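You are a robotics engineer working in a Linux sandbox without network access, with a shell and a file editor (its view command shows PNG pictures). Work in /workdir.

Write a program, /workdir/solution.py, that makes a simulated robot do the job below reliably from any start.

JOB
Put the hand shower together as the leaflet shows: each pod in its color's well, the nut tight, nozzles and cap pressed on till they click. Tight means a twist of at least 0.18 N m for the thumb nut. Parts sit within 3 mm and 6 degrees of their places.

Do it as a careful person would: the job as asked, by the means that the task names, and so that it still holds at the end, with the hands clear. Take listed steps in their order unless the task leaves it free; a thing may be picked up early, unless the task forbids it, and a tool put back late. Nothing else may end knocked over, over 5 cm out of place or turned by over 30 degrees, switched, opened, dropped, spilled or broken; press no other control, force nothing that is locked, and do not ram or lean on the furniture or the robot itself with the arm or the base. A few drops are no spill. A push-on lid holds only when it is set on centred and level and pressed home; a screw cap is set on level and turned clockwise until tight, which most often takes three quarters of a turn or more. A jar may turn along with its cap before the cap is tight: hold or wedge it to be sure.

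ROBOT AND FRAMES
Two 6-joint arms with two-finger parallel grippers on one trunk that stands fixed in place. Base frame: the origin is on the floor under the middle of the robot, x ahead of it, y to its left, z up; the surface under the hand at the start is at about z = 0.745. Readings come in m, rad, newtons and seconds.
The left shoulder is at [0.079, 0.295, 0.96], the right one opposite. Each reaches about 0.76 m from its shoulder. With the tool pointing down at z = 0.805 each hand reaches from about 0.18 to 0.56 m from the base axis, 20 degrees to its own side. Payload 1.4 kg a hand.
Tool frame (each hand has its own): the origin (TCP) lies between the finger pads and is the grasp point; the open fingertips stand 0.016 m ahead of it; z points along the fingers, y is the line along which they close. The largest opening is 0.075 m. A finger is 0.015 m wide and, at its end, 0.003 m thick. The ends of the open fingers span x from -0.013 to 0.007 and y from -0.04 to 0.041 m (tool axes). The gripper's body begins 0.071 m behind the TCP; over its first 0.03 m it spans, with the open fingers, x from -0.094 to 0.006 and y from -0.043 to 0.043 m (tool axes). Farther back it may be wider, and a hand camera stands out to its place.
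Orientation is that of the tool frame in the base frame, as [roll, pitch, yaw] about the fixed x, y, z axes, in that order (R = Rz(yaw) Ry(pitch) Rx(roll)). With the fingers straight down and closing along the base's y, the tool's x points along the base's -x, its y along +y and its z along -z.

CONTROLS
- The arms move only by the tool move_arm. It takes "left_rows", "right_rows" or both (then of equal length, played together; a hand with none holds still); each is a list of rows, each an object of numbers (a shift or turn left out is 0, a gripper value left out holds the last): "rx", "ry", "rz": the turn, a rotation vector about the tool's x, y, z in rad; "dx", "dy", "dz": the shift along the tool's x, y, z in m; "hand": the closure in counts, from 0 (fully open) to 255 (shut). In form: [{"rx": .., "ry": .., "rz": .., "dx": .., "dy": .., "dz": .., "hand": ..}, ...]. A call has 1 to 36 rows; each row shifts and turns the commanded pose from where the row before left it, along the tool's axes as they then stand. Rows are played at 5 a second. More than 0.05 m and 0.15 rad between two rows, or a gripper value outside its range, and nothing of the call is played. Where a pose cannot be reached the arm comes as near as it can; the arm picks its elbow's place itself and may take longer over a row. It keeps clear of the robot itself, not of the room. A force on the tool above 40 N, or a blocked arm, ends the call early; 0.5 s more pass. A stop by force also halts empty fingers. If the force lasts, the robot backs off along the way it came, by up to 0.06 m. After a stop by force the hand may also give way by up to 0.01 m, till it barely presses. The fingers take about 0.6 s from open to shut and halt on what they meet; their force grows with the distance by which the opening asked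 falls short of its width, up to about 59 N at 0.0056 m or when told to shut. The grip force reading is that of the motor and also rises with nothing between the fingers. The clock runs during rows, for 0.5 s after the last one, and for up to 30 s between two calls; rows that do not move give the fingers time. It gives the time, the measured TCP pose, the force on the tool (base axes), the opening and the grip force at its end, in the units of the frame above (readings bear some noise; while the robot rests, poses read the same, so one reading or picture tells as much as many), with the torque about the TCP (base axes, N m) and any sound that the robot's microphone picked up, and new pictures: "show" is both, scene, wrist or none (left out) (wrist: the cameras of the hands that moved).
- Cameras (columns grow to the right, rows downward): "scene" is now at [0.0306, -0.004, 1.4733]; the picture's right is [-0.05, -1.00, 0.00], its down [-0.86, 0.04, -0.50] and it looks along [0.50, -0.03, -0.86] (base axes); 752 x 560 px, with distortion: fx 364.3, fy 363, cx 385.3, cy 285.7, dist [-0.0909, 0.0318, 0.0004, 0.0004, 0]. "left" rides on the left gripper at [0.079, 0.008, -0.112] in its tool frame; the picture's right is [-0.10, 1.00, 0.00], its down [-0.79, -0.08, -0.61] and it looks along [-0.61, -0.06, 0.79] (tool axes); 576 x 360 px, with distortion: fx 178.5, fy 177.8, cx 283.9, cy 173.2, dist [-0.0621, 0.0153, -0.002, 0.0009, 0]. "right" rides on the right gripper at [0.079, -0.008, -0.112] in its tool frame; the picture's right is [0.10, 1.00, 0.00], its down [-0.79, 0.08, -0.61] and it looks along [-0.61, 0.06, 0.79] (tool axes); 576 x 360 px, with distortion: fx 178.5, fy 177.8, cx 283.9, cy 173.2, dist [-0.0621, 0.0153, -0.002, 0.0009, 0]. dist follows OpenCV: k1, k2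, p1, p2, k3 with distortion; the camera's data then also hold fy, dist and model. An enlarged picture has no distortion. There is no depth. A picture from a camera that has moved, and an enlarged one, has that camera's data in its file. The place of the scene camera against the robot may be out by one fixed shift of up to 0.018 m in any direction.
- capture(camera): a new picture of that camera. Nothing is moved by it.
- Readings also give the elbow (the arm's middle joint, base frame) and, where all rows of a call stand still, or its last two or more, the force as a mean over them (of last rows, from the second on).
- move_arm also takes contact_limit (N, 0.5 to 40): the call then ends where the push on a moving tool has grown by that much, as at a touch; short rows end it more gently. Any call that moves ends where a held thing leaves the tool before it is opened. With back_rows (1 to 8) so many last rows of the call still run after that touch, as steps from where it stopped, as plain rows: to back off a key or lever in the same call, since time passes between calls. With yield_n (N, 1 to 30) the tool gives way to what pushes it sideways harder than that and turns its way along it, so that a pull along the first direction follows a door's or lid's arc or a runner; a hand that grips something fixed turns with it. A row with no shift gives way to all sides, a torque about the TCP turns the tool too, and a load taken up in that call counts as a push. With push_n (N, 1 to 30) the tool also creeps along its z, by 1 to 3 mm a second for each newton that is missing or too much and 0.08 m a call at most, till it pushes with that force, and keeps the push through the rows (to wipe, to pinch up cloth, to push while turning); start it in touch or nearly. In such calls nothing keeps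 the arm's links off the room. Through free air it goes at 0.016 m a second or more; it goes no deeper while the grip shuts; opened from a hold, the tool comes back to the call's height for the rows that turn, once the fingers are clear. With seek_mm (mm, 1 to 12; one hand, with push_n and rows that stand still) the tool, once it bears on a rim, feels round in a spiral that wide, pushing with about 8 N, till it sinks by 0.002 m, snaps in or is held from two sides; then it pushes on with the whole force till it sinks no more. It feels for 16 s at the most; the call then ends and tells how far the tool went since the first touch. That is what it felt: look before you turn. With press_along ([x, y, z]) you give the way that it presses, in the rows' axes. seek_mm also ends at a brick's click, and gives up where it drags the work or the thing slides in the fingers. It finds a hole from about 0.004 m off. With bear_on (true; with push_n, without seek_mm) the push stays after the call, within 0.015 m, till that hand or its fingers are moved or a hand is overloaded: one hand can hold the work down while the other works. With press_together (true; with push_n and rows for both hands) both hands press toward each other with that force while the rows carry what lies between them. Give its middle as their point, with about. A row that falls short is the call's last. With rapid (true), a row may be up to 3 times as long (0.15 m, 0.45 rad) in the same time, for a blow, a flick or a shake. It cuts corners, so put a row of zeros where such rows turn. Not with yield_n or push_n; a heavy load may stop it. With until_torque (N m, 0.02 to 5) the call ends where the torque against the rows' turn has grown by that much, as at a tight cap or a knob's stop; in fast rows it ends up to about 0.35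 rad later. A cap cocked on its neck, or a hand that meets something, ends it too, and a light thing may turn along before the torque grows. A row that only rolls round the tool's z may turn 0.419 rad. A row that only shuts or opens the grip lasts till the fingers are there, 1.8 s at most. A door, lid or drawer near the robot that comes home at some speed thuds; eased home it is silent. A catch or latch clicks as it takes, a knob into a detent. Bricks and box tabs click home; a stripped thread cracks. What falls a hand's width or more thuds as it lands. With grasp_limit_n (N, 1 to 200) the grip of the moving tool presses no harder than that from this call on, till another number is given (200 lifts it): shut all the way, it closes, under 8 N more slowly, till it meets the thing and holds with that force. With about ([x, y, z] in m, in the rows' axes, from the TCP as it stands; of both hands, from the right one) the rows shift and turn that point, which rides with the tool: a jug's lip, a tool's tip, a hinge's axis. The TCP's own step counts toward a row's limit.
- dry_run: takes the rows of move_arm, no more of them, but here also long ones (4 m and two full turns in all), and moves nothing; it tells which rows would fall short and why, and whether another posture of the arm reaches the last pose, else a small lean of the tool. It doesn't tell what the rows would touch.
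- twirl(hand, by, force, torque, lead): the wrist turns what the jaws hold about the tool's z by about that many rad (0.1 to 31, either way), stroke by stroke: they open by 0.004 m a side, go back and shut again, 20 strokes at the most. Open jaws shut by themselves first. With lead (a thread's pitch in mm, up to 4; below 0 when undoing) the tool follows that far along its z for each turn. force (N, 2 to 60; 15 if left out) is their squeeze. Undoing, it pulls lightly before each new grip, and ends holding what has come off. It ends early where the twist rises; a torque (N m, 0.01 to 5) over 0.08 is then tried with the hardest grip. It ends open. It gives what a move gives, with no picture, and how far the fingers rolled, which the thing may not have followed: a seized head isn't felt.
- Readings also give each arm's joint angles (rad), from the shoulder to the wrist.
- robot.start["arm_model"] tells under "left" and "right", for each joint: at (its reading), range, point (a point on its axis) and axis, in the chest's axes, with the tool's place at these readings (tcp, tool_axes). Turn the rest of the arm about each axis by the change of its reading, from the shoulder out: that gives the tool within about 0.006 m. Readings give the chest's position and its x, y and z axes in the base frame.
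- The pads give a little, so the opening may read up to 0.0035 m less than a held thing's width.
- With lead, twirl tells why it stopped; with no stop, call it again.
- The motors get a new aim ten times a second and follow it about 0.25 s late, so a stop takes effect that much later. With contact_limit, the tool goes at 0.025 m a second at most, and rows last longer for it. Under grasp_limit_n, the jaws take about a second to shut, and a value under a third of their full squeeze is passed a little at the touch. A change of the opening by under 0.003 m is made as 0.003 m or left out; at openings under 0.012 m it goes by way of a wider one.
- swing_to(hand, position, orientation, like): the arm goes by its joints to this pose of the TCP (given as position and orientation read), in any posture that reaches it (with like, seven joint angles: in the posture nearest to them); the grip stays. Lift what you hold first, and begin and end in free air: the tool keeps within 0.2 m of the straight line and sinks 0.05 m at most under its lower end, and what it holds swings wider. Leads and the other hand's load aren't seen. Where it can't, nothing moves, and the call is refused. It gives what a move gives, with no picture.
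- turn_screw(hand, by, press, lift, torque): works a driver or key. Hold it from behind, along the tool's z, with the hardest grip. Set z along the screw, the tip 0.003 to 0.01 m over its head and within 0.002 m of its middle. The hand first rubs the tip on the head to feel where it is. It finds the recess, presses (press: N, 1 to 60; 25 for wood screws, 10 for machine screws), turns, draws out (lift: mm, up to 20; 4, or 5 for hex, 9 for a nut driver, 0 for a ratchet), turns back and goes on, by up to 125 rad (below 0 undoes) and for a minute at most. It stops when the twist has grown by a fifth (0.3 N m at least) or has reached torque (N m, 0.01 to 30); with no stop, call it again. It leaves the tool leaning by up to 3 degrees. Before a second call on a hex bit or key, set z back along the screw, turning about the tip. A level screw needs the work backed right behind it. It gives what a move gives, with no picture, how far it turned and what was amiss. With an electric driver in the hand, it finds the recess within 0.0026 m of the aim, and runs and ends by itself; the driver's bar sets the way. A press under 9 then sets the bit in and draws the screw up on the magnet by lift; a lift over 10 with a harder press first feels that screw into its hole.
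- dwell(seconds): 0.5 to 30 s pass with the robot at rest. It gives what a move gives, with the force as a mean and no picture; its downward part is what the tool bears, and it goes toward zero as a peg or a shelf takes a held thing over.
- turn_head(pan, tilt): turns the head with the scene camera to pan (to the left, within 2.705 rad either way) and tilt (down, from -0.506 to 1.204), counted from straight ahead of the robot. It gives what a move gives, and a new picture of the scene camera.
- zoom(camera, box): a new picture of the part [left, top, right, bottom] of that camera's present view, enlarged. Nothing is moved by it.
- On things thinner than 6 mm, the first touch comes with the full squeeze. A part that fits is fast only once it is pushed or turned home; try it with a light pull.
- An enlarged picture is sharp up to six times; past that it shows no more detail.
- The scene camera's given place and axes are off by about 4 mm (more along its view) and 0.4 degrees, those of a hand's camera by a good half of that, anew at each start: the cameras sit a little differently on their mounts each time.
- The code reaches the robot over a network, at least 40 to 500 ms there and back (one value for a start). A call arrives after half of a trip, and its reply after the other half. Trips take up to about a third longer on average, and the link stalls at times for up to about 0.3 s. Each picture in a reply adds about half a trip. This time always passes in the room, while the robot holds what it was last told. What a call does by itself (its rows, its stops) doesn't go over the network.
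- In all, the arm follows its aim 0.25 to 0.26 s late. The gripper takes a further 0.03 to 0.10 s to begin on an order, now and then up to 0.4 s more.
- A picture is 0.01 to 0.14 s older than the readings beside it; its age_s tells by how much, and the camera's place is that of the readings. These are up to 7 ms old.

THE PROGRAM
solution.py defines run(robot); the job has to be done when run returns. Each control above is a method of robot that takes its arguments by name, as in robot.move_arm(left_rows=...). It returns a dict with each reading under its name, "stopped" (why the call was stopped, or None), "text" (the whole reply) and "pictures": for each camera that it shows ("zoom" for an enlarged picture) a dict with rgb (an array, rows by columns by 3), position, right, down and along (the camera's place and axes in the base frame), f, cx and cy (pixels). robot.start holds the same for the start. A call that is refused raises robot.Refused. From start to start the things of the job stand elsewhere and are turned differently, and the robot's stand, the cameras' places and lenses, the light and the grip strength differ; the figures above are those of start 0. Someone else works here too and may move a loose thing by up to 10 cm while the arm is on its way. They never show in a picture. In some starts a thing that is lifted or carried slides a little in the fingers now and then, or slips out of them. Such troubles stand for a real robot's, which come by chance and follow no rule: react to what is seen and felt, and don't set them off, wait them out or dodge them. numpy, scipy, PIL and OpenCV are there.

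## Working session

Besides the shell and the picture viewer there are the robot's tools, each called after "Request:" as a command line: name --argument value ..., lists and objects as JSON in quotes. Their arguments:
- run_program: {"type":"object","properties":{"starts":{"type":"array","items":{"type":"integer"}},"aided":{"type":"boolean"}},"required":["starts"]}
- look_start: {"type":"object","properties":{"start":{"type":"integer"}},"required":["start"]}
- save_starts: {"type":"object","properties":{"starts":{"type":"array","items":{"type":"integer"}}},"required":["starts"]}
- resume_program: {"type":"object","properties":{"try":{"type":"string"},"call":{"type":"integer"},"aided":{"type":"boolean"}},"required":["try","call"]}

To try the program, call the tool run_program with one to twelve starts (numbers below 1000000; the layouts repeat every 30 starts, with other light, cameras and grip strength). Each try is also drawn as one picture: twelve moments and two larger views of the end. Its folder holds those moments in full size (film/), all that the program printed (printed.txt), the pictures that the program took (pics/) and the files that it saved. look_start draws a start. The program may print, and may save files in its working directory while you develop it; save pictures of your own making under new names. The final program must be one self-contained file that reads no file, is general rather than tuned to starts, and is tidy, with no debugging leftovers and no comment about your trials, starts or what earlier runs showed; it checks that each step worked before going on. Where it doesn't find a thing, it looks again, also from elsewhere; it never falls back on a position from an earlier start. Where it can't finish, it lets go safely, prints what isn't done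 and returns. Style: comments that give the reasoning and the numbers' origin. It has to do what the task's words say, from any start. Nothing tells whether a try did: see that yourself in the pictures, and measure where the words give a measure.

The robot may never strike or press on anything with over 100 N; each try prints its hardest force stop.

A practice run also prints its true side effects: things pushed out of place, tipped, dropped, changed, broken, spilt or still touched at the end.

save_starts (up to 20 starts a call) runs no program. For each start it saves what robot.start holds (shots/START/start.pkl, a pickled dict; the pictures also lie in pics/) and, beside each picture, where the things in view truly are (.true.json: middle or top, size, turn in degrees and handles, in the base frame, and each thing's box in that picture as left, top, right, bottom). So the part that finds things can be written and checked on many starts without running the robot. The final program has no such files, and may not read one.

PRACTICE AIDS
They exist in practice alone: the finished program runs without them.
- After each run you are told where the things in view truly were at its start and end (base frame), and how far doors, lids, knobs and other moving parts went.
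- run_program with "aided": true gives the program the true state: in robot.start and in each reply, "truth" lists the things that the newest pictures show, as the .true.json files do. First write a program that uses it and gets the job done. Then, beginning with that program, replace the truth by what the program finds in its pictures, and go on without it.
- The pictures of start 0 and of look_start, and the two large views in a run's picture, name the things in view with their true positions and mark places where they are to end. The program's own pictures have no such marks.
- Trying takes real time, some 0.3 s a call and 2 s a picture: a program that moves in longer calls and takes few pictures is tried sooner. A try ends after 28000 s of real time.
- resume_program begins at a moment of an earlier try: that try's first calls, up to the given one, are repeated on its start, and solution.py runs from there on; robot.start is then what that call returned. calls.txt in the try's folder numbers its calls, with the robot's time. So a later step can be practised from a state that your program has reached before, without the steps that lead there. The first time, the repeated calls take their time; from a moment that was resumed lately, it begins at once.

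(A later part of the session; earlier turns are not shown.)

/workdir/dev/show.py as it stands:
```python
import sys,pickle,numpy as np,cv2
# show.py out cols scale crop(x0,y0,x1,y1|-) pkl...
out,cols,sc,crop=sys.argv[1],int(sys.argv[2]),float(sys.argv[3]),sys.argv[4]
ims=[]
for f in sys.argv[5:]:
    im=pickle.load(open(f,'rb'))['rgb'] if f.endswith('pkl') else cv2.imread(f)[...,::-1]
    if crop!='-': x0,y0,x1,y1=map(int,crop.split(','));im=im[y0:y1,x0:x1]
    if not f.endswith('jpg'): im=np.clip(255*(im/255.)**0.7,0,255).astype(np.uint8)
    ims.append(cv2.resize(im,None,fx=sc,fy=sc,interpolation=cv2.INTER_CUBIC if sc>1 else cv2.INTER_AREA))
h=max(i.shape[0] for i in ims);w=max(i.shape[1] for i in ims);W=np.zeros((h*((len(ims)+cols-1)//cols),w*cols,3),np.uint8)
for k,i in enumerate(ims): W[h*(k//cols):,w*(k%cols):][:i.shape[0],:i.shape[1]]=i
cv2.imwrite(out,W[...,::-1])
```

```bash
cd /workdir; for s in 130 147 135; do echo == $s; n=$(grep -n "nut is not in the fingers" runs/027_start$s/log.txt | head -1 | cut -d: -f1); sed -n "$((n-24)),$((n+12))p" runs/027_start$s/log.txt | cut -c1-190; done
```

```text
== 130
241   484   feel q0.58 dx [-0.3  0.0  0.5  0.0 -0.4  0.0] grip [-2.2  0.3 21.6]
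242   484   measure body q0.66 dx [-0.5 -3.2 -0.2  0.4  2.3 -1.6 -0.1 -0.2  0.0] at [318.4 -97.6] 104.4 err [16.3 -4.7 -1.7  2.1 -2.3 -0.2]
242   484   slides_home right thumb nut
243   488    move to [319.7 -97.1 103.7] tcp[320.2 -95.9 101.9] foot[320.7 -94.7  80.2] lean 0.4 F[ 0.1 -0.2  0.2] Mz -0.03 w 26.2
244   488     feel q0.58 dx [-0.1 -0.0  0.1 -0.0 -0.1  0.0] grip [-2.3  0.3 21.7]
244   488     measure body q0.81 dx [ 0.0  0.1  0.3 -0.0 -0.3  0.1 -0.0  0.0 -0.1] at [318.4 -97.5] 104.7 err [16.3 -5.0 -1.6  2.1 -2.3 -0.2]
244   488    gauge [-2.9 -3.5] h 80.1 tcp[320.7 -95.2 102.0] foot[321.3 -94.0  80.1] lean 0.2 F[ 0.1 -0.2  0.2] Mz -0.03 w 26.2
245   493    inch [-1.5 -2.3] tcp[318.5 -98.6 102.6] foot[318.9 -97.7  80.8] lean 0.9 F[-2.0 -1.2 -0.9] Mz 0.03 w 26.2
246   493     feel q0.57 dx [ 0.0  0.0  0.0  0.0 -0.1 -0.0] grip [-2.3  0.3 21.7]
246   493     measure body q0.78 dx [-0.3 -0.2 -0.0  0.2  0.2  0.3 -0.1 -0.0 -0.0] at [318.1 -97.7] 104.7 err [16.5 -4.8 -1.3  2.0 -2.3 -0.2]
246   493    gauge [-1.6 -0.9] h 80.9 tcp[319.2 -97.7 102.8] foot[319.7 -96.8  80.9] lean 0.8 F[-2.0 -1.2 -0.9] Mz 0.03 w 26.2
247   497    dip 0.01092 [-2.3  0.3 21.7] tcp[ 315.8 -100.8   93.4] foot[ 315.7 -100.3   71.6] lean 2.6 F[-2.0 -1.6  2.5] Mz 0.02 w 26.2
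248   497     feel q0.57 dx [-0.0  0.0 -0.0  0.0 -0.1 -0.0] grip [-2.3  0.3 21.7]
248   497     measure body q0.77 dx [-0.2  0.3 -0.0  0.1 -0.1  0.6 -0.0 -0.0  0.0] at [318.0 -97.5] 104.6 err [16.6 -4.9 -0.7  2.0 -2.4 -0.2]
248   497    gauge [1.5 1.6] h 71.7 tcp[316.5 -99.6  93.5] foot[316.4 -99.1  71.7] lean 2.5 F[-2.0 -1.6  2.5] Mz 0.02 w 26.2
249   500    move to [317.3 -98.7  89.6] tcp[316.1 -98.8  94.6] foot[316.6 -97.7  72.8] lean 0.3 F[1.9 1.5 1.3] Mz 0.04 w 26.2
250   500     feel q0.57 dx [-0.0 -0.0 -0.0  0.0 -0.0  0.0] grip [-2.4  0.3 21.7]
250   500     measure body q0.70 dx [ 0.4  1.5  0.0 -0.1 -0.7 -0.8  0.2  0.0 -0.0] at [318.3 -96.0] 104.6 err [16.4 -5.6 -1.6  2.2 -2.4 -0.3]
250   500    gauge [1.4 1.6] h 71.5 tcp[316.3 -98.6  93.3] foot[316.9 -97.5  71.5] lean 0.4 F[1.9 1.5 1.3] Mz 0.04 w 26.2
253   505   move to [ 315.6 -101.1  123.6] tcp[ 317.2 -100.9  124.9] F[0.8 0.7 0.5] Mz -0.01 w 35.4
254   505   measure body q0.53 dx [-0.1 -2.1 -0.3  0.0  0.3  0.2 -0.1  0.1  0.0] at [318.2 -98.0] 104.4 err [16.4 -5.3 -1.4  2.0 -2.3 -0.2]
254   505   inspect thumb nut q0.16 [-0.2  0.3  3.4 -0.0] model h 71.8
255   509   move to [ 315.6 -101.1   93.6] tcp[ 315.0 -102.1   91.6] F[-0.5 -0.8 -1.0] Mz -0.02 w 35.4
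256   511   shut tcp[ 315.3 -101.9   91.7] F[ 0.1  0.2 -0.6] Mz -0.02 w 0.0
256   511  !! assemble Trouble('the thumb nut is not in the fingers')
256   511  PRINT Trouble: the thumb nut is not in the fingers.
256   511  withdraw
259   515   move to [ 315.1 -102.1  120.2] tcp[ 315.2 -101.9  120.8] F[-1.5 -1.1  0.5] Mz 0.00 w 10.0
259   515  survey
267   521   find  7 body@[ 314.5 -103.6] cap@[ 556.2 -380.1] nozzle@[400.9  50.8] nozzle@[ 311.0 -257.3] nozzle@[ 392.0 -307.8] nozzle@[635.1 -31.2] thumb nut@[824.0  25.1]/90
267   521  assemble
267   521   ferry thumb nut@[824.0  25.1]/90 (right)
267   521    drag thumb nut@[824.0  25.1]/90
267   521    !! drag Trouble('there is no way to move the thumb nut')
267   521   !! ferry Trouble('there is no way to move the thumb nut')
267   521  !! assemble Trouble('there is no way to move the thumb nut')
267   521  PRINT Trouble: there is no way to move the thumb nut.
== 147
295   587     feel q0.52 dx [-0.1  0.0  0.0  0.0 -0.1  0.0] grip [-2.1  0.4 20.4]
295   587     measure body q0.69 dx [-0.4  0.7  0.1  0.2 -0.4 -0.3  0.0  0.0 -0.0] at [350.9   9.4] -86.6 err [12.2 -1.2 -5.5  1.5 -1.0  0.1]
295   587    gauge [-1.2 -0.4] h 81.6 tcp[351.1   8.1 102.1] foot[352.1   9.8  81.6] lean 0.8 F[0.8 1.9 0.7] Mz 0.00 w 26.5
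296   592    inch [0.1 0.9] tcp[350.2   9.0 102.6] foot[351.2  10.7  82.1] lean 0.6 F[ 1.0  0.8 -0.1] Mz 0.00 w 26.5
297   592     feel q0.51 dx [-0.0 -0.0  0.1 -0.0 -0.1  0.0] grip [-2.1  0.4 20.5]
297   592     measure body q0.68 dx [-0.0 -0.0 -0.0  0.0  0.0  0.2  0.0  0.0  0.0] at [350.9   9.4] -86.6 err [12.2 -1.2 -5.3  1.5 -1.0  0.1]
297   592    gauge [-0.5 -0.2] h 81.9 tcp[350.4   7.9 102.4] foot[351.4   9.6  81.9] lean 0.7 F[ 1.0  0.8 -0.1] Mz 0.00 w 26.5
298   597    inch [0.8 1.1] tcp[350.4   9.3 102.5] foot[351.5  11.1  82.0] lean 0.8 F[0.8 1.4 0.0] Mz -0.03 w 26.5
299   597     feel q0.51 dx [-0.0 -0.0  0.1 -0.0  0.0  0.0] grip [-2.1  0.4 20.6]
299   597     measure body q0.69 dx [ 0.2 -0.0 -0.1 -0.0 -0.0 -0.0 -0.0  0.0  0.0] at [351.1   9.4] -86.7 err [12.2 -1.2 -5.3  1.5 -1.0  0.1]
299   597    gauge [-0.8 -0.8] h 81.4 tcp[350.8   8.4 102.0] foot[351.9  10.1  81.4] lean 0.8 F[0.8 1.4 0.0] Mz -0.03 w 26.5
300   600    dip 0.01142 [-2.1  0.4 20.6] tcp[348.4   7.0  92.1] foot[349.1   8.4  71.4] lean 0.8 F[-1.4 -1.7  0.3] Mz 0.01 w 26.5
301   600     feel q0.52 dx [-0.0  0.0 -0.1 -0.0 -0.1 -0.0] grip [-2.2  0.4 20.6]
301   600     measure body q0.58 dx [-0.1 -0.3 -0.0  0.0  0.1  0.7 -0.0  0.0  0.0] at [351.0   9.1] -86.7 err [12.2 -1.1 -4.6  1.5 -0.9  0.1]
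301   600    gauge [1.5 1.6] h 71.9 tcp[348.7   6.1  92.6] foot[349.4   7.5  71.9] lean 0.8 F[-1.4 -1.7  0.3] Mz 0.01 w 26.5
302   604    move to [350.1   7.4  88.4] tcp[349.7   6.7  93.6] foot[350.6   8.3  73.0] lean 0.2 F[2.7 2.5 0.6] Mz 0.04 w 26.5
303   604     feel q0.51 dx [-0.0  0.0  0.0  0.0 -0.1 -0.0] grip [-2.2  0.4 20.6]
303   604     measure body q0.61 dx [ 1.1 -0.0 -0.3 -0.3  0.0 -0.9  0.0 -0.0  0.0] at [352.0   9.0] -87.0 err [12.0 -1.1 -5.5  1.5 -0.9  0.1]
303   604    gauge [1.6 1.4] h 71.8 tcp[349.6   6.0  92.4] foot[350.5   7.6  71.8] lean 0.3 F[2.7 2.5 0.6] Mz 0.04 w 26.5
306   610   move to [349.0   6.6 122.6] tcp[349.2   6.6 123.5] F[1.7 0.9 0.3] Mz 0.00 w 35.4
307   610   measure body q0.48 dx [-0.3 -1.0  0.4  0.0  0.1  0.5  0.0 -0.0 -0.0] at [351.7   8.1] -86.6 err [12.0 -1.0 -5.0  1.5 -1.0  0.1]
307   610   inspect thumb nut q0.20 [-0.2 -0.3 -9.9  0.0] model h 71.8
308   613   move to [349.0   6.6  92.6] tcp[348.8   6.8  94.3] F[-0.6 -0.6 -0.4] Mz -0.02 w 35.4
309   615   shut tcp[348.9   6.5  94.4] F[-0.9 -0.9 -0.3] Mz 0.00 w 0.0
309   615  !! assemble Trouble('the thumb nut is not in the fingers')
309   615  PRINT Trouble: the thumb nut is not in the fingers.
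309   615  withdraw
312   620   move to [349.2   6.7 120.5] tcp[348.8   6.5 120.4] F[ 2.5  1.6 -0.3] Mz 0.03 w 9.9
312   620  survey
320   627   find  7 body@[351.6   7.3] cap@[ 435.9 -273.3] nozzle@[ 475.3 -208.7] nozzle@[ 529.3 -234.9] nozzle@[ 587.5 -205.2] nozzle@[ 423.0 -125.3] thumb nut@[296.7 -35.3]/180
320   627  assemble
320   627   ferry thumb nut@[296.7 -35.3]/180 (left)
320   627    take left thumb nut@[296.7 -35.3]/180 (-2.55,-0.6458,1)
320   627     approach left thumb nut@[296.7 -35.3]/180 [291.1 -39.1  17.4]
323   651      travel left to [267.0 -55.2  55.9] tcp[286.8 -39.8 111.7] F[0.2 3.9 0.5] Mz 0.00 w 33.8
325   652      recognise False 180 -0
325   652      measure thumb nut q0.70 dx [ -0.2   2.0  -0.1   0.2  -1.3 -11.6  -0.2  -1.1  -0.3] at [296.5 -33.3] -0.1 err [  9.2   2.8 -16.1  -0.3  -0.4   0.8]
== 135
269   471   feel q0.56 dx [ 0.0  0.0 -0.1 -0.0 -0.7 -0.0] grip [-0.7  0.3 22.4]
270   471   measure body q0.65 dx [ 0.3 -3.8  0.4 -0.0  1.2 -4.8 -0.9 -1.3 -0.1] at [372.2  37.1] -62.3 err [ 0.0 -4.7 -5.8 -0.1 -1.5 -2.1]
270   471   slides_home right thumb nut
271   474    move to [373.7  38.4 104.4] tcp[372.6  40.4 104.5] foot[372.2  40.5  82.2] lean 0.1 F[-0.1 -0.3  0.2] Mz 0.04 w 26.9
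272   474     feel q0.54 dx [ 0.0 -0.0  0.0  0.0 -0.1  0.0] grip [-0.7  0.3 22.4]
272   474     measure body q0.72 dx [ 0.3 -0.3 -0.3 -0.8  0.7 -0.2 -0.1 -0.1 -0.0] at [372.6  36.8] -62.6 err [-0.7 -4.0 -6.0 -0.1 -1.5 -2.1]
272   474    gauge [-0.4 -3.0] h 82.1 tcp[373.4  39.6 104.5] foot[373.0  39.9  82.1] lean 0.3 F[-0.1 -0.3  0.2] Mz 0.04 w 26.9
273   478    inch [ 0.6 -1.6] tcp[371.4  39.6 104.7] foot[371.1  39.6  82.3] lean 0.4 F[ 0.3  0.0 -1.1] Mz -0.02 w 26.9
274   478     feel q0.57 dx [-0.1  0.0  0.1  0.0 -0.1 -0.0] grip [-0.8  0.3 22.5]
274   478     measure body q0.72 dx [-0.4  0.4  0.2  0.3 -0.3 -0.3 -0.1 -0.0 -0.0] at [372.2  37.2] -62.4 err [-0.4 -4.3 -6.4 -0.2 -1.5 -2.1]
274   478    gauge [-0.2 -1.3] h 82.4 tcp[372.9  38.4 104.9] foot[372.4  38.5  82.4] lean 0.1 F[ 0.3  0.0 -1.1] Mz -0.02 w 26.9
275   482    dip 0.01237 [-0.8  0.3 22.5] tcp[370.2  37.2  93.4] foot[369.4  36.9  70.9] lean 1.4 F[-0.7 -0.5  2.4] Mz -0.01 w 26.9
276   482     feel q0.54 dx [ 0.1 -0.0 -0.1  0.0 -0.1  0.0] grip [-0.8  0.3 22.4]
276   482     measure body q0.69 dx [ 0.2 -0.2 -0.1 -0.1  0.1  0.5 -0.0 -0.1 -0.0] at [372.4  37.0] -62.4 err [-0.5 -4.2 -5.9 -0.2 -1.6 -2.1]
276   482    gauge [1.5 1.0] h 71.6 tcp[371.7  36.3  94.0] foot[370.9  36.0  71.6] lean 1.4 F[-0.7 -0.5  2.4] Mz -0.01 w 26.9
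277   484    move to [372.8  36.9  90.2] tcp[370.7  37.1  94.4] foot[370.2  37.2  72.0] lean 0.2 F[2.2 3.8 1.2] Mz 0.00 w 26.9
278   484     feel q0.55 dx [ 0.0 -0.0 -0.1  0.0 -0.1  0.0] grip [-0.8  0.3 22.3]
278   484     measure body q0.68 dx [ 0.4 -0.0  0.0 -0.2  0.0 -0.3  0.0 -0.1  0.0] at [372.8  37.0] -62.4 err [-0.7 -4.2 -6.2 -0.2 -1.7 -2.1]
278   484    gauge [1.3 1.0] h 71.9 tcp[372.0  35.8  94.3] foot[371.5  36.0  71.9] lean 0.4 F[2.2 3.8 1.2] Mz 0.00 w 26.9
281   489   move to [370.5  37.0 123.9] tcp[370.8  37.2 125.2] F[1.7 1.4 1.4] Mz 0.00 w 35.8
282   489   measure body q0.57 dx [-0.1 -0.3 -0.0  0.0  0.1  0.8 -0.0 -0.1  0.0] at [372.6  36.7] -62.4 err [-0.7 -4.2 -5.4 -0.2 -1.8 -2.1]
282   489   inspect thumb nut q0.21 [-0.0 -0.6 -8.5 -0.0] model h 71.8
283   493   move to [370.5  37.0  93.9] tcp[370.8  37.1  94.4] F[-0.8 -1.2 -0.8] Mz -0.03 w 35.8
284   494   shut tcp[370.8  37.2  94.4] F[ 0.3  0.4 -0.0] Mz 0.00 w 0.0
284   494  !! assemble Trouble('the thumb nut is not in the fingers')
284   494  PRINT Trouble: the thumb nut is not in the fingers.
284   494  withdraw
287   498   move to [371.0  37.2 120.5] tcp[370.5  36.6 120.0] F[1.6 2.3 0.3] Mz -0.02 w 9.9
287   498  survey
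296   508   find  7 body@[368.1  38.7] cap@[ 439.8 -174.5] thumb nut@[507.9  37.1] nozzle@[ 469.4 -279.8] nozzle@[530.3  -1.9] nozzle@[ 423.0 -127.0] nozzle@[ 473.7 -568.7]
296   508  assemble
296   508   take left thumb nut@[507.9  37.1] (-0.5272,0.2793,1)
296   508    approach left thumb nut@[507.9  37.1] [505.0  38.8  19.2]
298   522     travel left to [495.5  44.3  57.7] tcp[494.2  42.8  59.4] F[-0.5  0.5 -0.5] Mz -0.01 w 33.8
300   523     recognise False 0 -0
300   523     measure thumb nut q0.55 dx [-1.2  2.5 -0.0  0.5 -0.9 -0.1 -0.0 -0.1 -0.1] at [506.7  39.6] -0.0 err [ 0.5 -3.0 -6.2 -1.3 -0.7  1.7]
301   531    move to [503.8  41.3  19.2] tcp[503.5  40.5  20.6] F[-0.7  0.0  0.3] Mz -0.01 w 40.8
```

```bash
cd /workdir && head -70 runs/027_start144/log.txt | cut -c1-200
```

```text
  0     0  survey
  9    10   find  14 spreader plate@[313.4 177.0] spacer ring@[484.0  79.5] rotor@[ 298.2 -198.7] face plate@[ 394.1 -365.4] body@[ 510.9 -210.6] orange pod@[472.7 349.8] black pod@[267.8 312.3] thumb
  9    10  CHECKPOINT survey 
  9    10  place_body
  9    10   approach right body@[ 510.9 -210.6] [ 509.7 -210.7   45.5]
 11    26    travel right to [ 501.0 -211.5  107.5] tcp[ 503.5 -210.5  110.2] F[-2.6 -0.2 -0.9] Mz 0.02 w 74.9
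 13    27    calibrate q0.66 [ 4.0 -1.7 -2.2 -0.2  1.1  0.6]
 15    28    measure body q0.55 dx [-0.8 -0.2 -0.0  5.5  1.5 -1.8  1.3 -0.6  0.1] at [ 510.0 -210.8] 95.3 err [ 5.5  1.5 -1.8  1.3 -0.6  0.1]
 15    28   take right body@[ 510.0 -210.8] (-1.571,0,1)
 15    28    approach right body@[ 510.0 -210.8] [ 511.0 -210.7   45.5]
 16    31     travel right to [ 511.0 -210.7  107.5] tcp[ 511.4 -208.9  110.2] F[-2.6  0.0  0.1] Mz -0.04 w 22.1
 18    32     measure body q0.61 dx [ 0.1 -0.9 -0.7  0.0  0.9  0.1  0.4 -0.0  0.3] at [ 510.1 -211.7] 94.6 err [ 5.5  2.4 -1.8  1.6 -0.7  0.4]
 19    35    move to [ 511.1 -211.6   45.5] tcp[ 513.0 -210.2   48.1] F[-0.1  0.5 -0.5] Mz -0.04 w 22.1
 20    35    measure body q0.65 dx [-0.1  0.0 -0.0  0.3 -0.1 -0.2 -0.0 -0.0  0.0] at [ 510.0 -211.7] 94.6 err [ 5.8  2.4 -2.0  1.6 -0.7  0.4]
 21    38    move to [ 509.7 -212.5   43.8] tcp[ 510.1 -211.9   44.5] F[-4.0 -0.9  0.4] Mz 0.01 w 22.1
 22    38    measure body q0.65 dx [ 0.5  0.1 -0.0 -0.3 -0.1 -1.7  0.1 -0.0  0.0] at [ 510.5 -211.6] 94.6 err [ 5.5  2.3 -3.7  1.7 -0.7  0.4]
 23    41    move to [ 510.6 -212.3   44.2] tcp[ 511.0 -211.4   42.6] F[ 0.0 -0.6  0.3] Mz -0.02 w 22.1
 24    41    measure body q0.64 dx [-0.7 -0.1  0.0  0.3  0.1  1.3 -0.0 -0.0 -0.0] at [ 509.8 -211.7] 94.6 err [ 5.8  2.4 -2.4  1.7 -0.7  0.4]
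 25    43    shut tcp[ 511.9 -211.4   45.0] F[-2.1 -0.3  0.0] Mz 0.01 w 7.7
 26    45    move to [ 511.9 -211.4   90.0] tcp[ 509.1 -212.7   77.6] foot[ 506.3 -213.3   32.7] lean 1.0 F[-3.2 -0.8 -4.5] Mz 0.00 w 7.7
 27    45    feel q0.67 dx [ 0.2  0.1  0.1  0.2  0.3 -0.0] grip [ 2.7 -0.0 45.1]
 27    45   put right T[280.0 -45.0]/0
 28    49    travel right to [282.3 -44.4 100.1] tcp[280.9 -47.7  91.1] foot[278.2 -49.3  46.1] lean 1.4 F[ 0.1  0.9 -3.7] Mz -0.01 w 7.7
 29    49    feel q0.68 dx [ 0.0 -0.0  0.1  0.1 -0.3  0.2] grip [ 2.6 -0.2 45.2]
 30    51    move to [282.3 -44.4  53.2] tcp[281.3 -47.7  58.9] foot[278.7 -49.3  13.8] lean 1.3 F[ 2.1  2.2 10.6] Mz -0.06 w 7.7
 31    53    move to [282.3 -44.4  40.2] tcp[281.5 -47.7  57.9] foot[278.8 -49.3  12.8] lean 1.2 F[ 0.8  0.3 15.6] Mz 0.05 w 7.7
 34    57    move to [282.1 -49.0 121.5] tcp[284.2 -47.1 123.7] F[-0.3  0.2  0.1] Mz -0.01 w 16.8
 35    57    measure body q0.44 dx [-0.3  0.1  0.5  0.6 -0.3 -1.1  0.6  1.2 -0.1] at [278.6 -48.9] 103.9 err [ 6.4  2.1 -3.5  2.3  0.4  0.3]
 35    57  CHECKPOINT place_body 
 35    57  assemble
 35    57   ferry white pod@[147.1 609.4]/90 (right)
 35    57    take left white pod@[147.1 609.4]/90 (0,0,1)
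 35    57     approach left white pod@[147.1 609.4]/90 [147.1 610.4  24.0]
 38    70      travel left to [147.1 610.4  53.0] tcp[147.4 607.2  51.0] F[ 0.6 -1.8 -0.5] Mz -0.04 w 74.9
 40    71      calibrate q0.63 [ 0.5  1.8 -2.1 -1.9 -0.7  0.3]
 42    72      recognise False 90 90
 42    72      measure white pod q0.27 dx [ 1.4 -3.4 -1.3 -4.0  9.3 -1.3  1.0  0.2  0.3] at [147.1 609.4] 90.1 err [5.5 1.5 0.0 0.0 0.0 0.0]
 42    72     !! approach Trouble('the white pod is not where it was')
 42    72    !! take Trouble('the white pod is not where it was')
 42    72   !! ferry Trouble('the white pod is not where it was')
 42    72  !! assemble Trouble('the white pod is not where it was')
 42    72  PRINT Trouble: the white pod is not where it was.
 42    72  withdraw
 45    80   move to [148.0 608.0 120.5] tcp[148.5 609.2 123.3] F[-0.3 -1.4 -0.4] Mz -0.02 w 50.9
 45    80  survey
 53    84   find  14 spreader plate@[313.4 176.9] spacer ring@[483.9  79.4] rotor@[ 298.2 -198.8] face plate@[ 394.2 -365.4] body@[279.7 -54.7] orange pod@[472.6 349.7] black pod@[267.8 312.2] thumb n
 53    84  assemble
 53    84   ferry white pod@[147.2 609.2]/90 (right)
 53    84    take left white pod@[147.2 609.2]/90 (0,0,1)
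 53    84     approach left white pod@[147.2 609.2]/90 [147.2 610.2  24.0]
 55   100      travel left to [147.2 610.2  53.0] tcp[148.8 609.8  52.3] F[ 0.5 -0.4 -0.3] Mz 0.00 w 50.9
 57   101      recognise False 90 90
 57   101      measure white pod q0.28 dx [ 1.4 -1.5 -1.6 -5.4  5.7  7.0  0.3  0.3  0.4] at [147.2 609.2] 90.4 err [5.5 1.5 0.0 0.0 0.0 0.0]
 57   101     !! approach Trouble('the white pod is not where it was')
 57   101    !! take Trouble('the white pod is not where it was')
 57   101   !! ferry Trouble('the white pod is not where it was')
 57   101  !! assemble Trouble('the white pod is not where it was')
 57   101  PRINT Trouble: the white pod is not where it was.
 57   101  withdraw
 60   109   move to [149.9 609.6 120.5] tcp[150.6 610.4 124.1] F[-0.4 -0.1 -0.1] Mz 0.00 w 50.9
 60   109  survey
 68   113   find  14 spreader plate@[313.4 176.9] spacer ring@[483.9  79.4] rotor@[ 298.2 -198.8] face plate@[ 394.2 -365.5] body@[279.7 -54.7] orange pod@[472.6 349.7] black pod@[267.8 312.2] thumb n
 68   113  assemble
 68   113   ferry white pod@[147.2 610.1]/90 (right)
 68   113    take left white pod@[147.2 610.1]/90 (0,0,1)
 68   113     approach left white pod@[147.2 610.1]/90 [147.1 611.1  24.0]
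 70   130      travel left to [147.1 611.1  53.0] tcp[149.2 610.7  52.4] F[0.2 0.4 0.0] Mz 0.02 w 50.9
 72   130      recognise False 90 90
 72   130      measure white pod q0.28 dx [ 1.2 -1.2 -1.9 -5.5  5.8  5.5 -2.0  0.9  0.6] at [147.2 610.1] 90.4 err [5.5 1.5 0.0 0.0 0.0 0.0]
 72   130     !! approach Trouble('the white pod is not where it was')
```

```bash
cd /workdir && sed -n 2p runs/027_start144/log.txt; ./py dev/show.py v/a.png 3 1 - runs/027_start130/fit/{246,248,250,254}.jpg runs/027_start147/fit/{303,307}.jpg runs/027_start135/fit/{276,278,282}.jpg; for s in 128 134 136 138 139 141 146 145; do echo == $s; awk '/slides_home .* thumb nut/{f=1} f&&/gauge|dip|move to|inspect/{print} /tighten/{if(f)exit}' runs/027_start$s/log.txt | tail -6 | cut -c1-150; done
```

```text
  9    10   find  14 spreader plate@[313.4 177.0] spacer ring@[484.0  79.5] rotor@[ 298.2 -198.7] face plate@[ 394.1 -365.4] body@[ 510.9 -210.6] orange pod@[472.7 349.8] black pod@[267.8 312.3] thumb nut@[ 265.9 -322.9] nozzle@[394.3 -83.6] nozzle@[324.3  36.7] nozzle@[ 303.9 -131.9] nozzle@[ 635.0 -362.7] cap@[150.1 669.2]/90 white pod@[147.1 609.4]/90
== 128
315   619    dip 0.01049 [ 2.2  0.2 18.1] tcp[317.4  83.9  89.3] foot[315.1  85.0  71.2] lean 1.5 F[-2.6 -3.5  1.3] Mz 0.02 w 26.3
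316   619    gauge [0.2 0.3] h 71.7 tcp[318.1  83.6  89.6] foot[315.7  84.5  71.7] lean 1.5 F[-2.6 -3.5  1.3] Mz 0.02 w 26.3
317   622    move to [318.2  83.5  85.7] tcp[319.1  83.4  90.4] foot[316.8  84.7  72.5] lean 0.3 F[3.6 4.0 1.3] Mz 0.02 w 26.3
318   622    gauge [0.1 0.3] h 71.9 tcp[319.1  83.1  89.7] foot[316.9  84.5  71.9] lean 0.8 F[3.6 4.0 1.3] Mz 0.02 w 26.3
321   628   move to [318.2  83.7 119.2] tcp[318.9  83.1 117.1] F[ 0.7 -0.1 -0.4] Mz -0.01 w 35.3
322   628   inspect thumb nut q0.53 [-0.1  0.0  0.2 -0.0] model h 71.8
== 134
286   597    dip 0.01226 [-1.2  0.5 23.9] tcp[319.4  43.0  95.4] foot[319.4  43.4  71.5] lean 1.0 F[-1.0 -1.4  0.4] Mz 0.04 w 26.2
287   597    gauge [0.1 0.8] h 71.9 tcp[320.1  44.5  96.1] foot[320.2  45.1  71.9] lean 0.8 F[-1.0 -1.4  0.4] Mz 0.04 w 26.2
288   600    move to [320.2  45.0  91.9] tcp[322.4  45.6  91.7] foot[322.7  46.6  67.6] lean 0.4 F[ 3.3  3.8 -0.0] Mz -0.05 w 26.2
289   600    gauge [-1.6 -2.1] h 67.2 tcp[322.6  46.9  91.4] foot[322.9  47.8  67.2] lean 1.0 F[ 3.3  3.8 -0.0] Mz -0.05 w 26.2
292   606   move to [321.8  45.3 120.6] tcp[321.8  44.3 121.6] F[-0.4  0.1 -0.4] Mz 0.00 w 35.0
293   606   inspect thumb nut q0.47 [-0.0 -0.0 -0.0 -0.0] model h 71.8
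== 136
290   510    dip 0.0104 [ 0.9 -0.1 20.1] tcp[365.2  19.4  92.1] foot[364.4  18.6  72.1] lean 0.8 F[-1.1 -1.7  1.7] Mz -0.01 w 26.3
291   510    gauge [-2.2 -2.6] h 67.5 tcp[366.2  18.0  92.8] foot[367.9  20.1  67.5] lean 1.8 F[-1.1 -1.7  1.7] Mz -0.01 w 26.3
292   513    move to [364.6  16.0  93.2] tcp[365.3  18.0  93.2] foot[366.5  19.7  67.8] lean 0.4 F[-3.5 -3.2 -0.6] Mz 0.00 w 26.3
293   513    gauge [-2.0 -2.4] h 67.4 tcp[366.1  17.2  92.7] foot[367.5  19.0  67.4] lean 1.4 F[-3.5 -3.2 -0.6] Mz 0.00 w 26.3
296   518   move to [365.5  19.1 123.3] tcp[365.4  19.2 122.9] F[3.0 0.2 0.7] Mz -0.01 w 35.2
297   518   inspect thumb nut q0.64 [ 0.2  0.2 -0.3  0.0] model h 71.8
== 138
297   511    dip 0.01421 [ 1.4  0.1 15.7] tcp[369.6  -5.4  87.8] foot[368.3  -6.8  72.2] lean 1.8 F[-0.9 -1.9  1.0] Mz -0.03 w 26.5
298   511    gauge [0.3 0.2] h 71.6 tcp[368.9  -4.6  87.7] foot[367.6  -5.9  71.6] lean 2.1 F[-0.9 -1.9  1.0] Mz -0.03 w 26.5
299   514    move to [369.0  -5.0  84.0] tcp[369.3  -6.4  87.1] foot[368.3  -7.3  70.9] lean 0.3 F[4.1 3.6 0.7] Mz -0.02 w 26.5
300   514    gauge [0.2 0.1] h 71.7 tcp[368.6  -5.1  87.5] foot[367.6  -6.1  71.7] lean 1.0 F[4.1 3.6 0.7] Mz -0.02 w 26.5
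303   519   move to [369.4  -6.2 117.2] tcp[369.3  -6.6 119.4] F[ 1.9  1.9 -0.3] Mz 0.00 w 35.4
304   519   inspect thumb nut q0.59 [-0.1  0.1 -0.2  0.0] model h 71.8
== 139
363   692    dip 0.01408 [ 0.4  0.1 22.0] tcp[328.6 -19.6  94.4] foot[327.8 -20.2  72.4] lean 1.3 F[-1.1 -1.0  2.0] Mz -0.03 w 26.4
364   692    gauge [0.5 0.8] h 72.8 tcp[329.9 -19.1  94.6] foot[329.2 -19.9  72.8] lean 0.4 F[-1.1 -1.0  2.0] Mz -0.03 w 26.4
365   697    move to [330.3 -18.5  89.6] tcp[329.6 -19.7  94.3] foot[328.9 -20.4  72.5] lean 0.3 F[-0.5  0.6  4.6] Mz -0.05 w 26.3
366   697    gauge [-1.7 -2.8] h 66.8 tcp[330.6 -19.2  94.3] foot[332.2 -16.5  66.8] lean 1.8 F[-0.5  0.6  4.6] Mz -0.05 w 26.3
369   703   move to [329.2 -20.0 124.9] tcp[328.2 -20.9 126.7] F[-0.9 -1.8  0.3] Mz 0.01 w 35.3
370   703   inspect thumb nut q0.50 [-0.0  0.1 -0.0  0.0] model h 71.8
== 141
353   635    dip 0.01157 [-0.3  0.0 19.5] tcp[323.0  37.2  91.8] foot[322.6  37.5  72.3] lean 1.1 F[-0.0  1.3  1.8] Mz -0.03 w 26.7
354   635    gauge [ 0.2 -0.2] h 71.9 tcp[322.9  37.0  91.2] foot[322.4  37.4  71.9] lean 0.3 F[-0.0  1.3  1.8] Mz -0.03 w 26.7
355   638    move to [323.0  36.8  87.1] tcp[323.3  36.7  91.4] foot[322.9  37.2  72.1] lean 0.1 F[1.0 0.1 6.2] Mz -0.02 w 26.6
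356   638    gauge [ 0.1 -0.2] h 72.1 tcp[323.2  36.8  91.2] foot[322.9  37.2  72.1] lean 0.6 F[1.0 0.1 6.2] Mz -0.02 w 26.6
359   643   move to [322.7  36.4 121.9] tcp[322.6  36.1 123.0] F[0.3 0.0 0.3] Mz -0.01 w 35.5
360   643   inspect thumb nut q0.57 [-0.0  0.2  0.0 -0.0] model h 71.8
== 146
260   507    dip 0.01187 [ 1.1  0.1 17.6] tcp[352.7  10.7  89.4] foot[351.7   9.5  71.8] lean 1.2 F[-0.9 -1.6  1.4] Mz -0.04 w 26.2
261   507    gauge [0.3 0.4] h 72.2 tcp[353.9  11.3  89.6] foot[353.0  10.1  72.2] lean 0.7 F[-0.9 -1.6  1.4] Mz -0.04 w 26.2
262   510    move to [354.4  11.6  85.2] tcp[354.0  11.0  89.4] foot[353.1   9.9  72.0] lean 0.4 F[-4.5 -4.3  1.4] Mz -0.05 w 26.2
263   510    gauge [0.2 0.4] h 72.2 tcp[354.8  11.4  89.6] foot[354.0  10.4  72.2] lean 0.8 F[-4.5 -4.3  1.4] Mz -0.05 w 26.2
266   516   move to [353.3  11.0 120.0] tcp[352.6  10.5 118.3] F[ 1.8  2.1 -0.4] Mz 0.04 w 35.2
267   516   inspect thumb nut q0.66 [ 0.1  0.2 -0.4  0.0] model h 71.8
== 145
386   660    dip 0.01047 [-0.2  0.1 20.6] tcp[364.6  31.1  91.7] foot[364.2  31.0  71.1] lean 1.1 F[-2.1 -3.0  0.6] Mz 0.01 w 26.9
387   660    gauge [0.6 0.3] h 72.5 tcp[364.2  30.7  92.9] foot[363.9  30.6  72.5] lean 0.6 F[-2.1 -3.0  0.6] Mz 0.01 w 26.9
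388   663    move to [364.7  31.1  88.2] tcp[365.5  32.6  93.0] foot[365.3  32.6  72.6] lean 0.7 F[3.8 3.4 7.7] Mz 0.04 w 26.9
389   663    gauge [0.6 0.3] h 72.6 tcp[364.5  31.7  93.0] foot[364.3  31.8  72.6] lean 0.8 F[3.8 3.4 7.7] Mz 0.04 w 26.9
392   668   move to [365.3  31.1 124.5] tcp[365.5  30.1 122.3] F[ 0.5  0.9 -0.4] Mz -0.02 w 35.7
393   668   inspect thumb nut q0.66 [ 0.2  0.3 -0.5  0.0] model h 71.8
```

View /workdir/v/a.png

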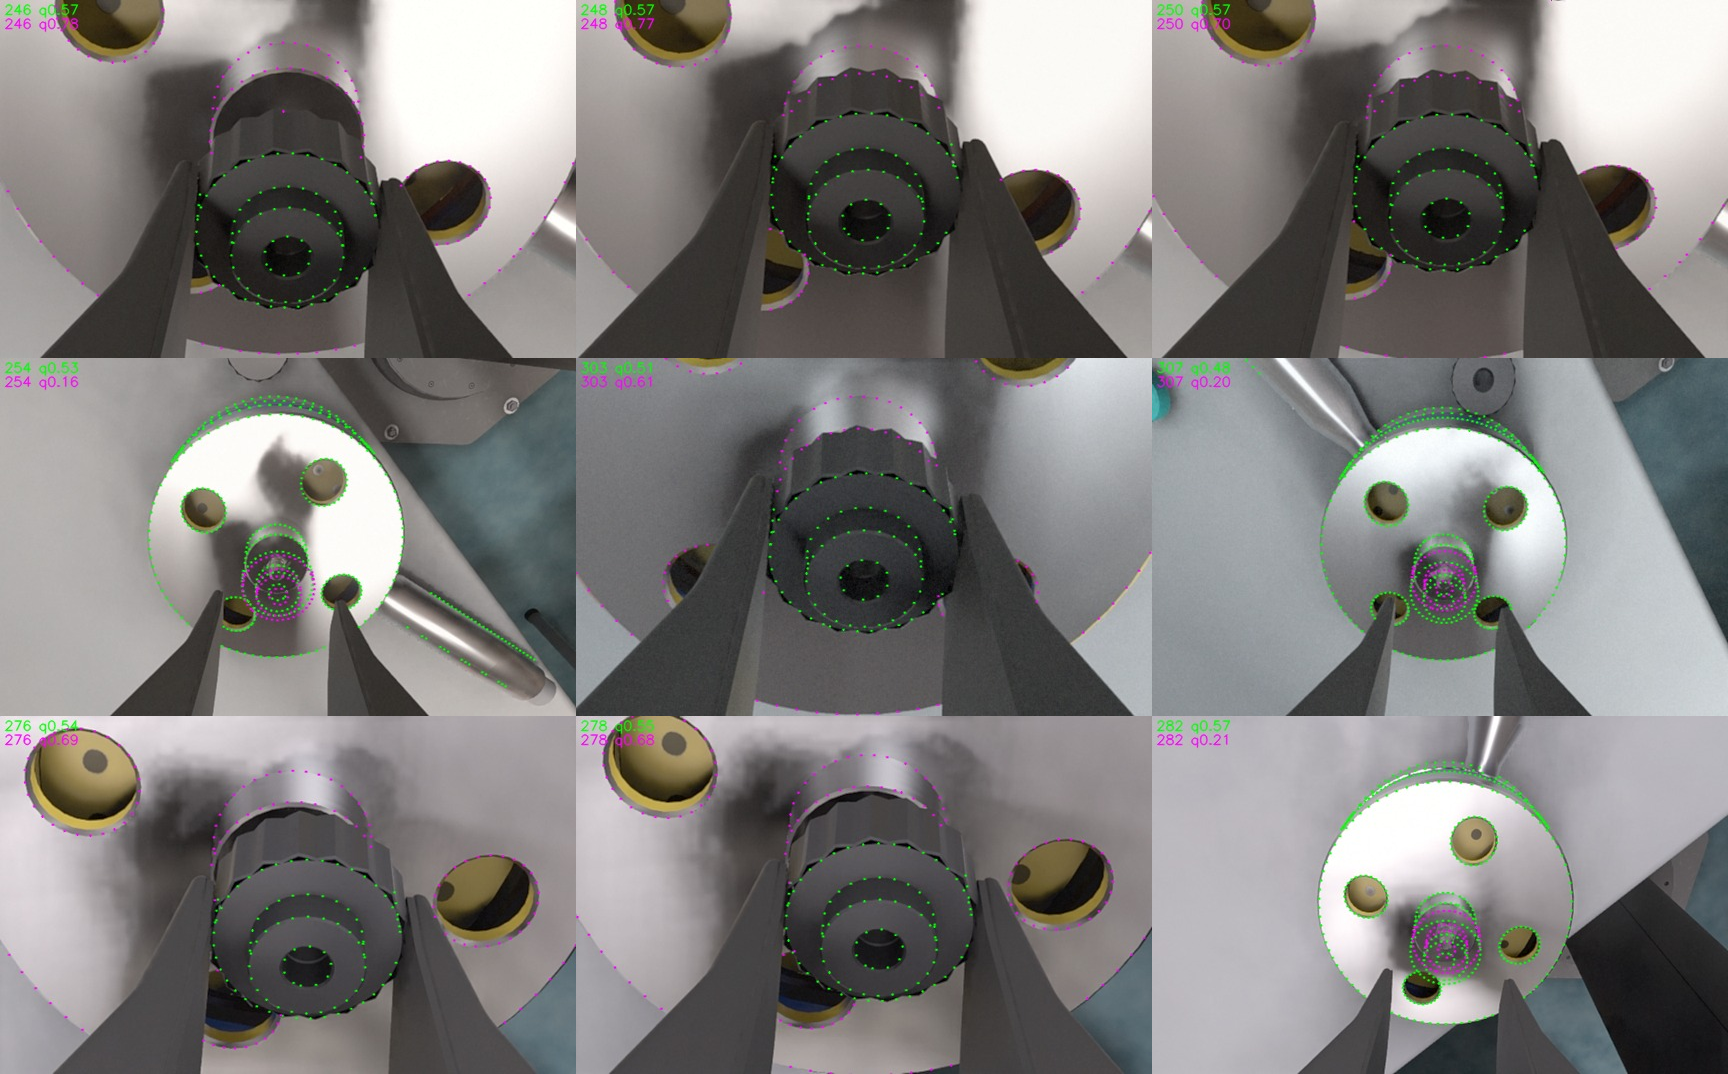

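```bash
cd /workdir && awk '$1>=280 && $1<=293' runs/027_start136/log.txt | grep -v measure | cut -c1-170; awk '$1>=285 && $1<=289' runs/027_start134/log.txt | grep -v measure | cut -c1-170;  ./py dev/show.py v/a.png 2 1.6 - runs/027_start136/fit/{291,293}.jpg runs/027_start134/fit/{287,289}.jpg
```

```text
280   491    shut tcp[ 440.0 -400.3   19.7] F[-0.7  0.2  0.1] Mz 0.01 w 26.3
281   493    move to [ 440.0 -400.3   64.7] tcp[ 440.0 -399.9   64.4] foot[ 438.8 -399.5   44.7] lean 0.1 F[ 0.0 -0.3  0.0] Mz -0.01 w 26.3
282   493    feel q0.13 dx [-5.4  0.5  4.3  0.1  0.4 -0.4] grip [ 1.0 -0.1 20.0]
283   499   travel right to [367.4  22.7 109.0] tcp[365.3  24.0 109.9] foot[364.6  23.5  89.8] lean 0.5 F[-0.5 -1.6 -1.0] Mz 0.01 w 26.3
284   499   feel q0.43 dx [-0.1  0.0  0.0 -0.0 -0.2  0.0] grip [ 0.8 -0.1 20.1]
285   499   slides_home right thumb nut
286   502    move to [367.5  19.4 102.1] tcp[367.7  20.8 100.1] foot[367.2  20.2  80.0] lean 0.1 F[1.0 0.3 0.2] Mz 0.06 w 26.3
287   502     feel q0.47 dx [-0.0 -0.0 -0.0 -0.0 -0.1  0.0] grip [ 0.8 -0.2 20.0]
287   502    gauge [-1.7 -1.5] h 80.2 tcp[368.0  19.6 100.3] foot[367.6  19.0  80.2] lean 0.4 F[1.0 0.3 0.2] Mz 0.06 w 26.3
288   506    inch [-0.8 -0.5] tcp[366.2  20.1 100.3] foot[365.8  19.5  80.3] lean 0.1 F[-1.6 -1.8 -0.7] Mz -0.01 w 26.3
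289   506     feel q0.45 dx [ 0.1  0.0  0.0  0.0  0.1 -0.0] grip [ 0.9 -0.1 20.1]
289   506    gauge [-1.0 -1.1] h 80.4 tcp[367.3  19.1 100.5] foot[366.9  18.5  80.4] lean 0.2 F[-1.6 -1.8 -0.7] Mz -0.01 w 26.3
290   510    dip 0.0104 [ 0.9 -0.1 20.1] tcp[365.2  19.4  92.1] foot[364.4  18.6  72.1] lean 0.8 F[-1.1 -1.7  1.7] Mz -0.01 w 26.3
291   510     feel q0.13 dx [ 4.9  4.3  3.5 -0.2  0.0  1.0] grip [-2.9  0.1 25.3]
291   510    gauge [-2.2 -2.6] h 67.5 tcp[366.2  18.0  92.8] foot[367.9  20.1  67.5] lean 1.8 F[-1.1 -1.7  1.7] Mz -0.01 w 26.3
292   513    move to [364.6  16.0  93.2] tcp[365.3  18.0  93.2] foot[366.5  19.7  67.8] lean 0.4 F[-3.5 -3.2 -0.6] Mz 0.00 w 26.3
293   513     feel q0.55 dx [ 0.2  0.0  0.1  0.0 -0.6 -0.0] grip [-2.9  0.2 25.3]
293   513    gauge [-2.0 -2.4] h 67.4 tcp[366.1  17.2  92.7] foot[367.5  19.0  67.4] lean 1.4 F[-3.5 -3.2 -0.6] Mz 0.00 w 26.3
285   593     feel q0.45 dx [-0.2 -0.0  0.2 -0.0 -0.1  0.0] grip [-1.2  0.5 23.9]
285   593    gauge [-1.6 -1.6] h 82.3 tcp[321.8  46.6 106.2] foot[322.1  47.5  82.3] lean 0.7 F[-0.6  0.0 -0.5] Mz -0.03 w 26.2
286   597    dip 0.01226 [-1.2  0.5 23.9] tcp[319.4  43.0  95.4] foot[319.4  43.4  71.5] lean 1.0 F[-1.0 -1.4  0.4] Mz 0.04 w 26.2
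287   597     feel q0.48 dx [-0.2  0.0  0.2 -0.0 -0.2 -0.0] grip [-1.4  0.5 24.1]
287   597    gauge [0.1 0.8] h 71.9 tcp[320.1  44.5  96.1] foot[320.2  45.1  71.9] lean 0.8 F[-1.0 -1.4  0.4] Mz 0.04 w 26.2
288   600    move to [320.2  45.0  91.9] tcp[322.4  45.6  91.7] foot[322.7  46.6  67.6] lean 0.4 F[ 3.3  3.8 -0.0] Mz -0.05 w 26.2
289   600     feel q0.43 dx [ 0.2 -0.1  0.1  0.0 -0.5  0.0] grip [-1.3  0.4 24.2]
289   600    gauge [-1.6 -2.1] h 67.2 tcp[322.6  46.9  91.4] foot[322.9  47.8  67.2] lean 1.0 F[ 3.3  3.8 -0.0] Mz -0.05 w 26.2
```

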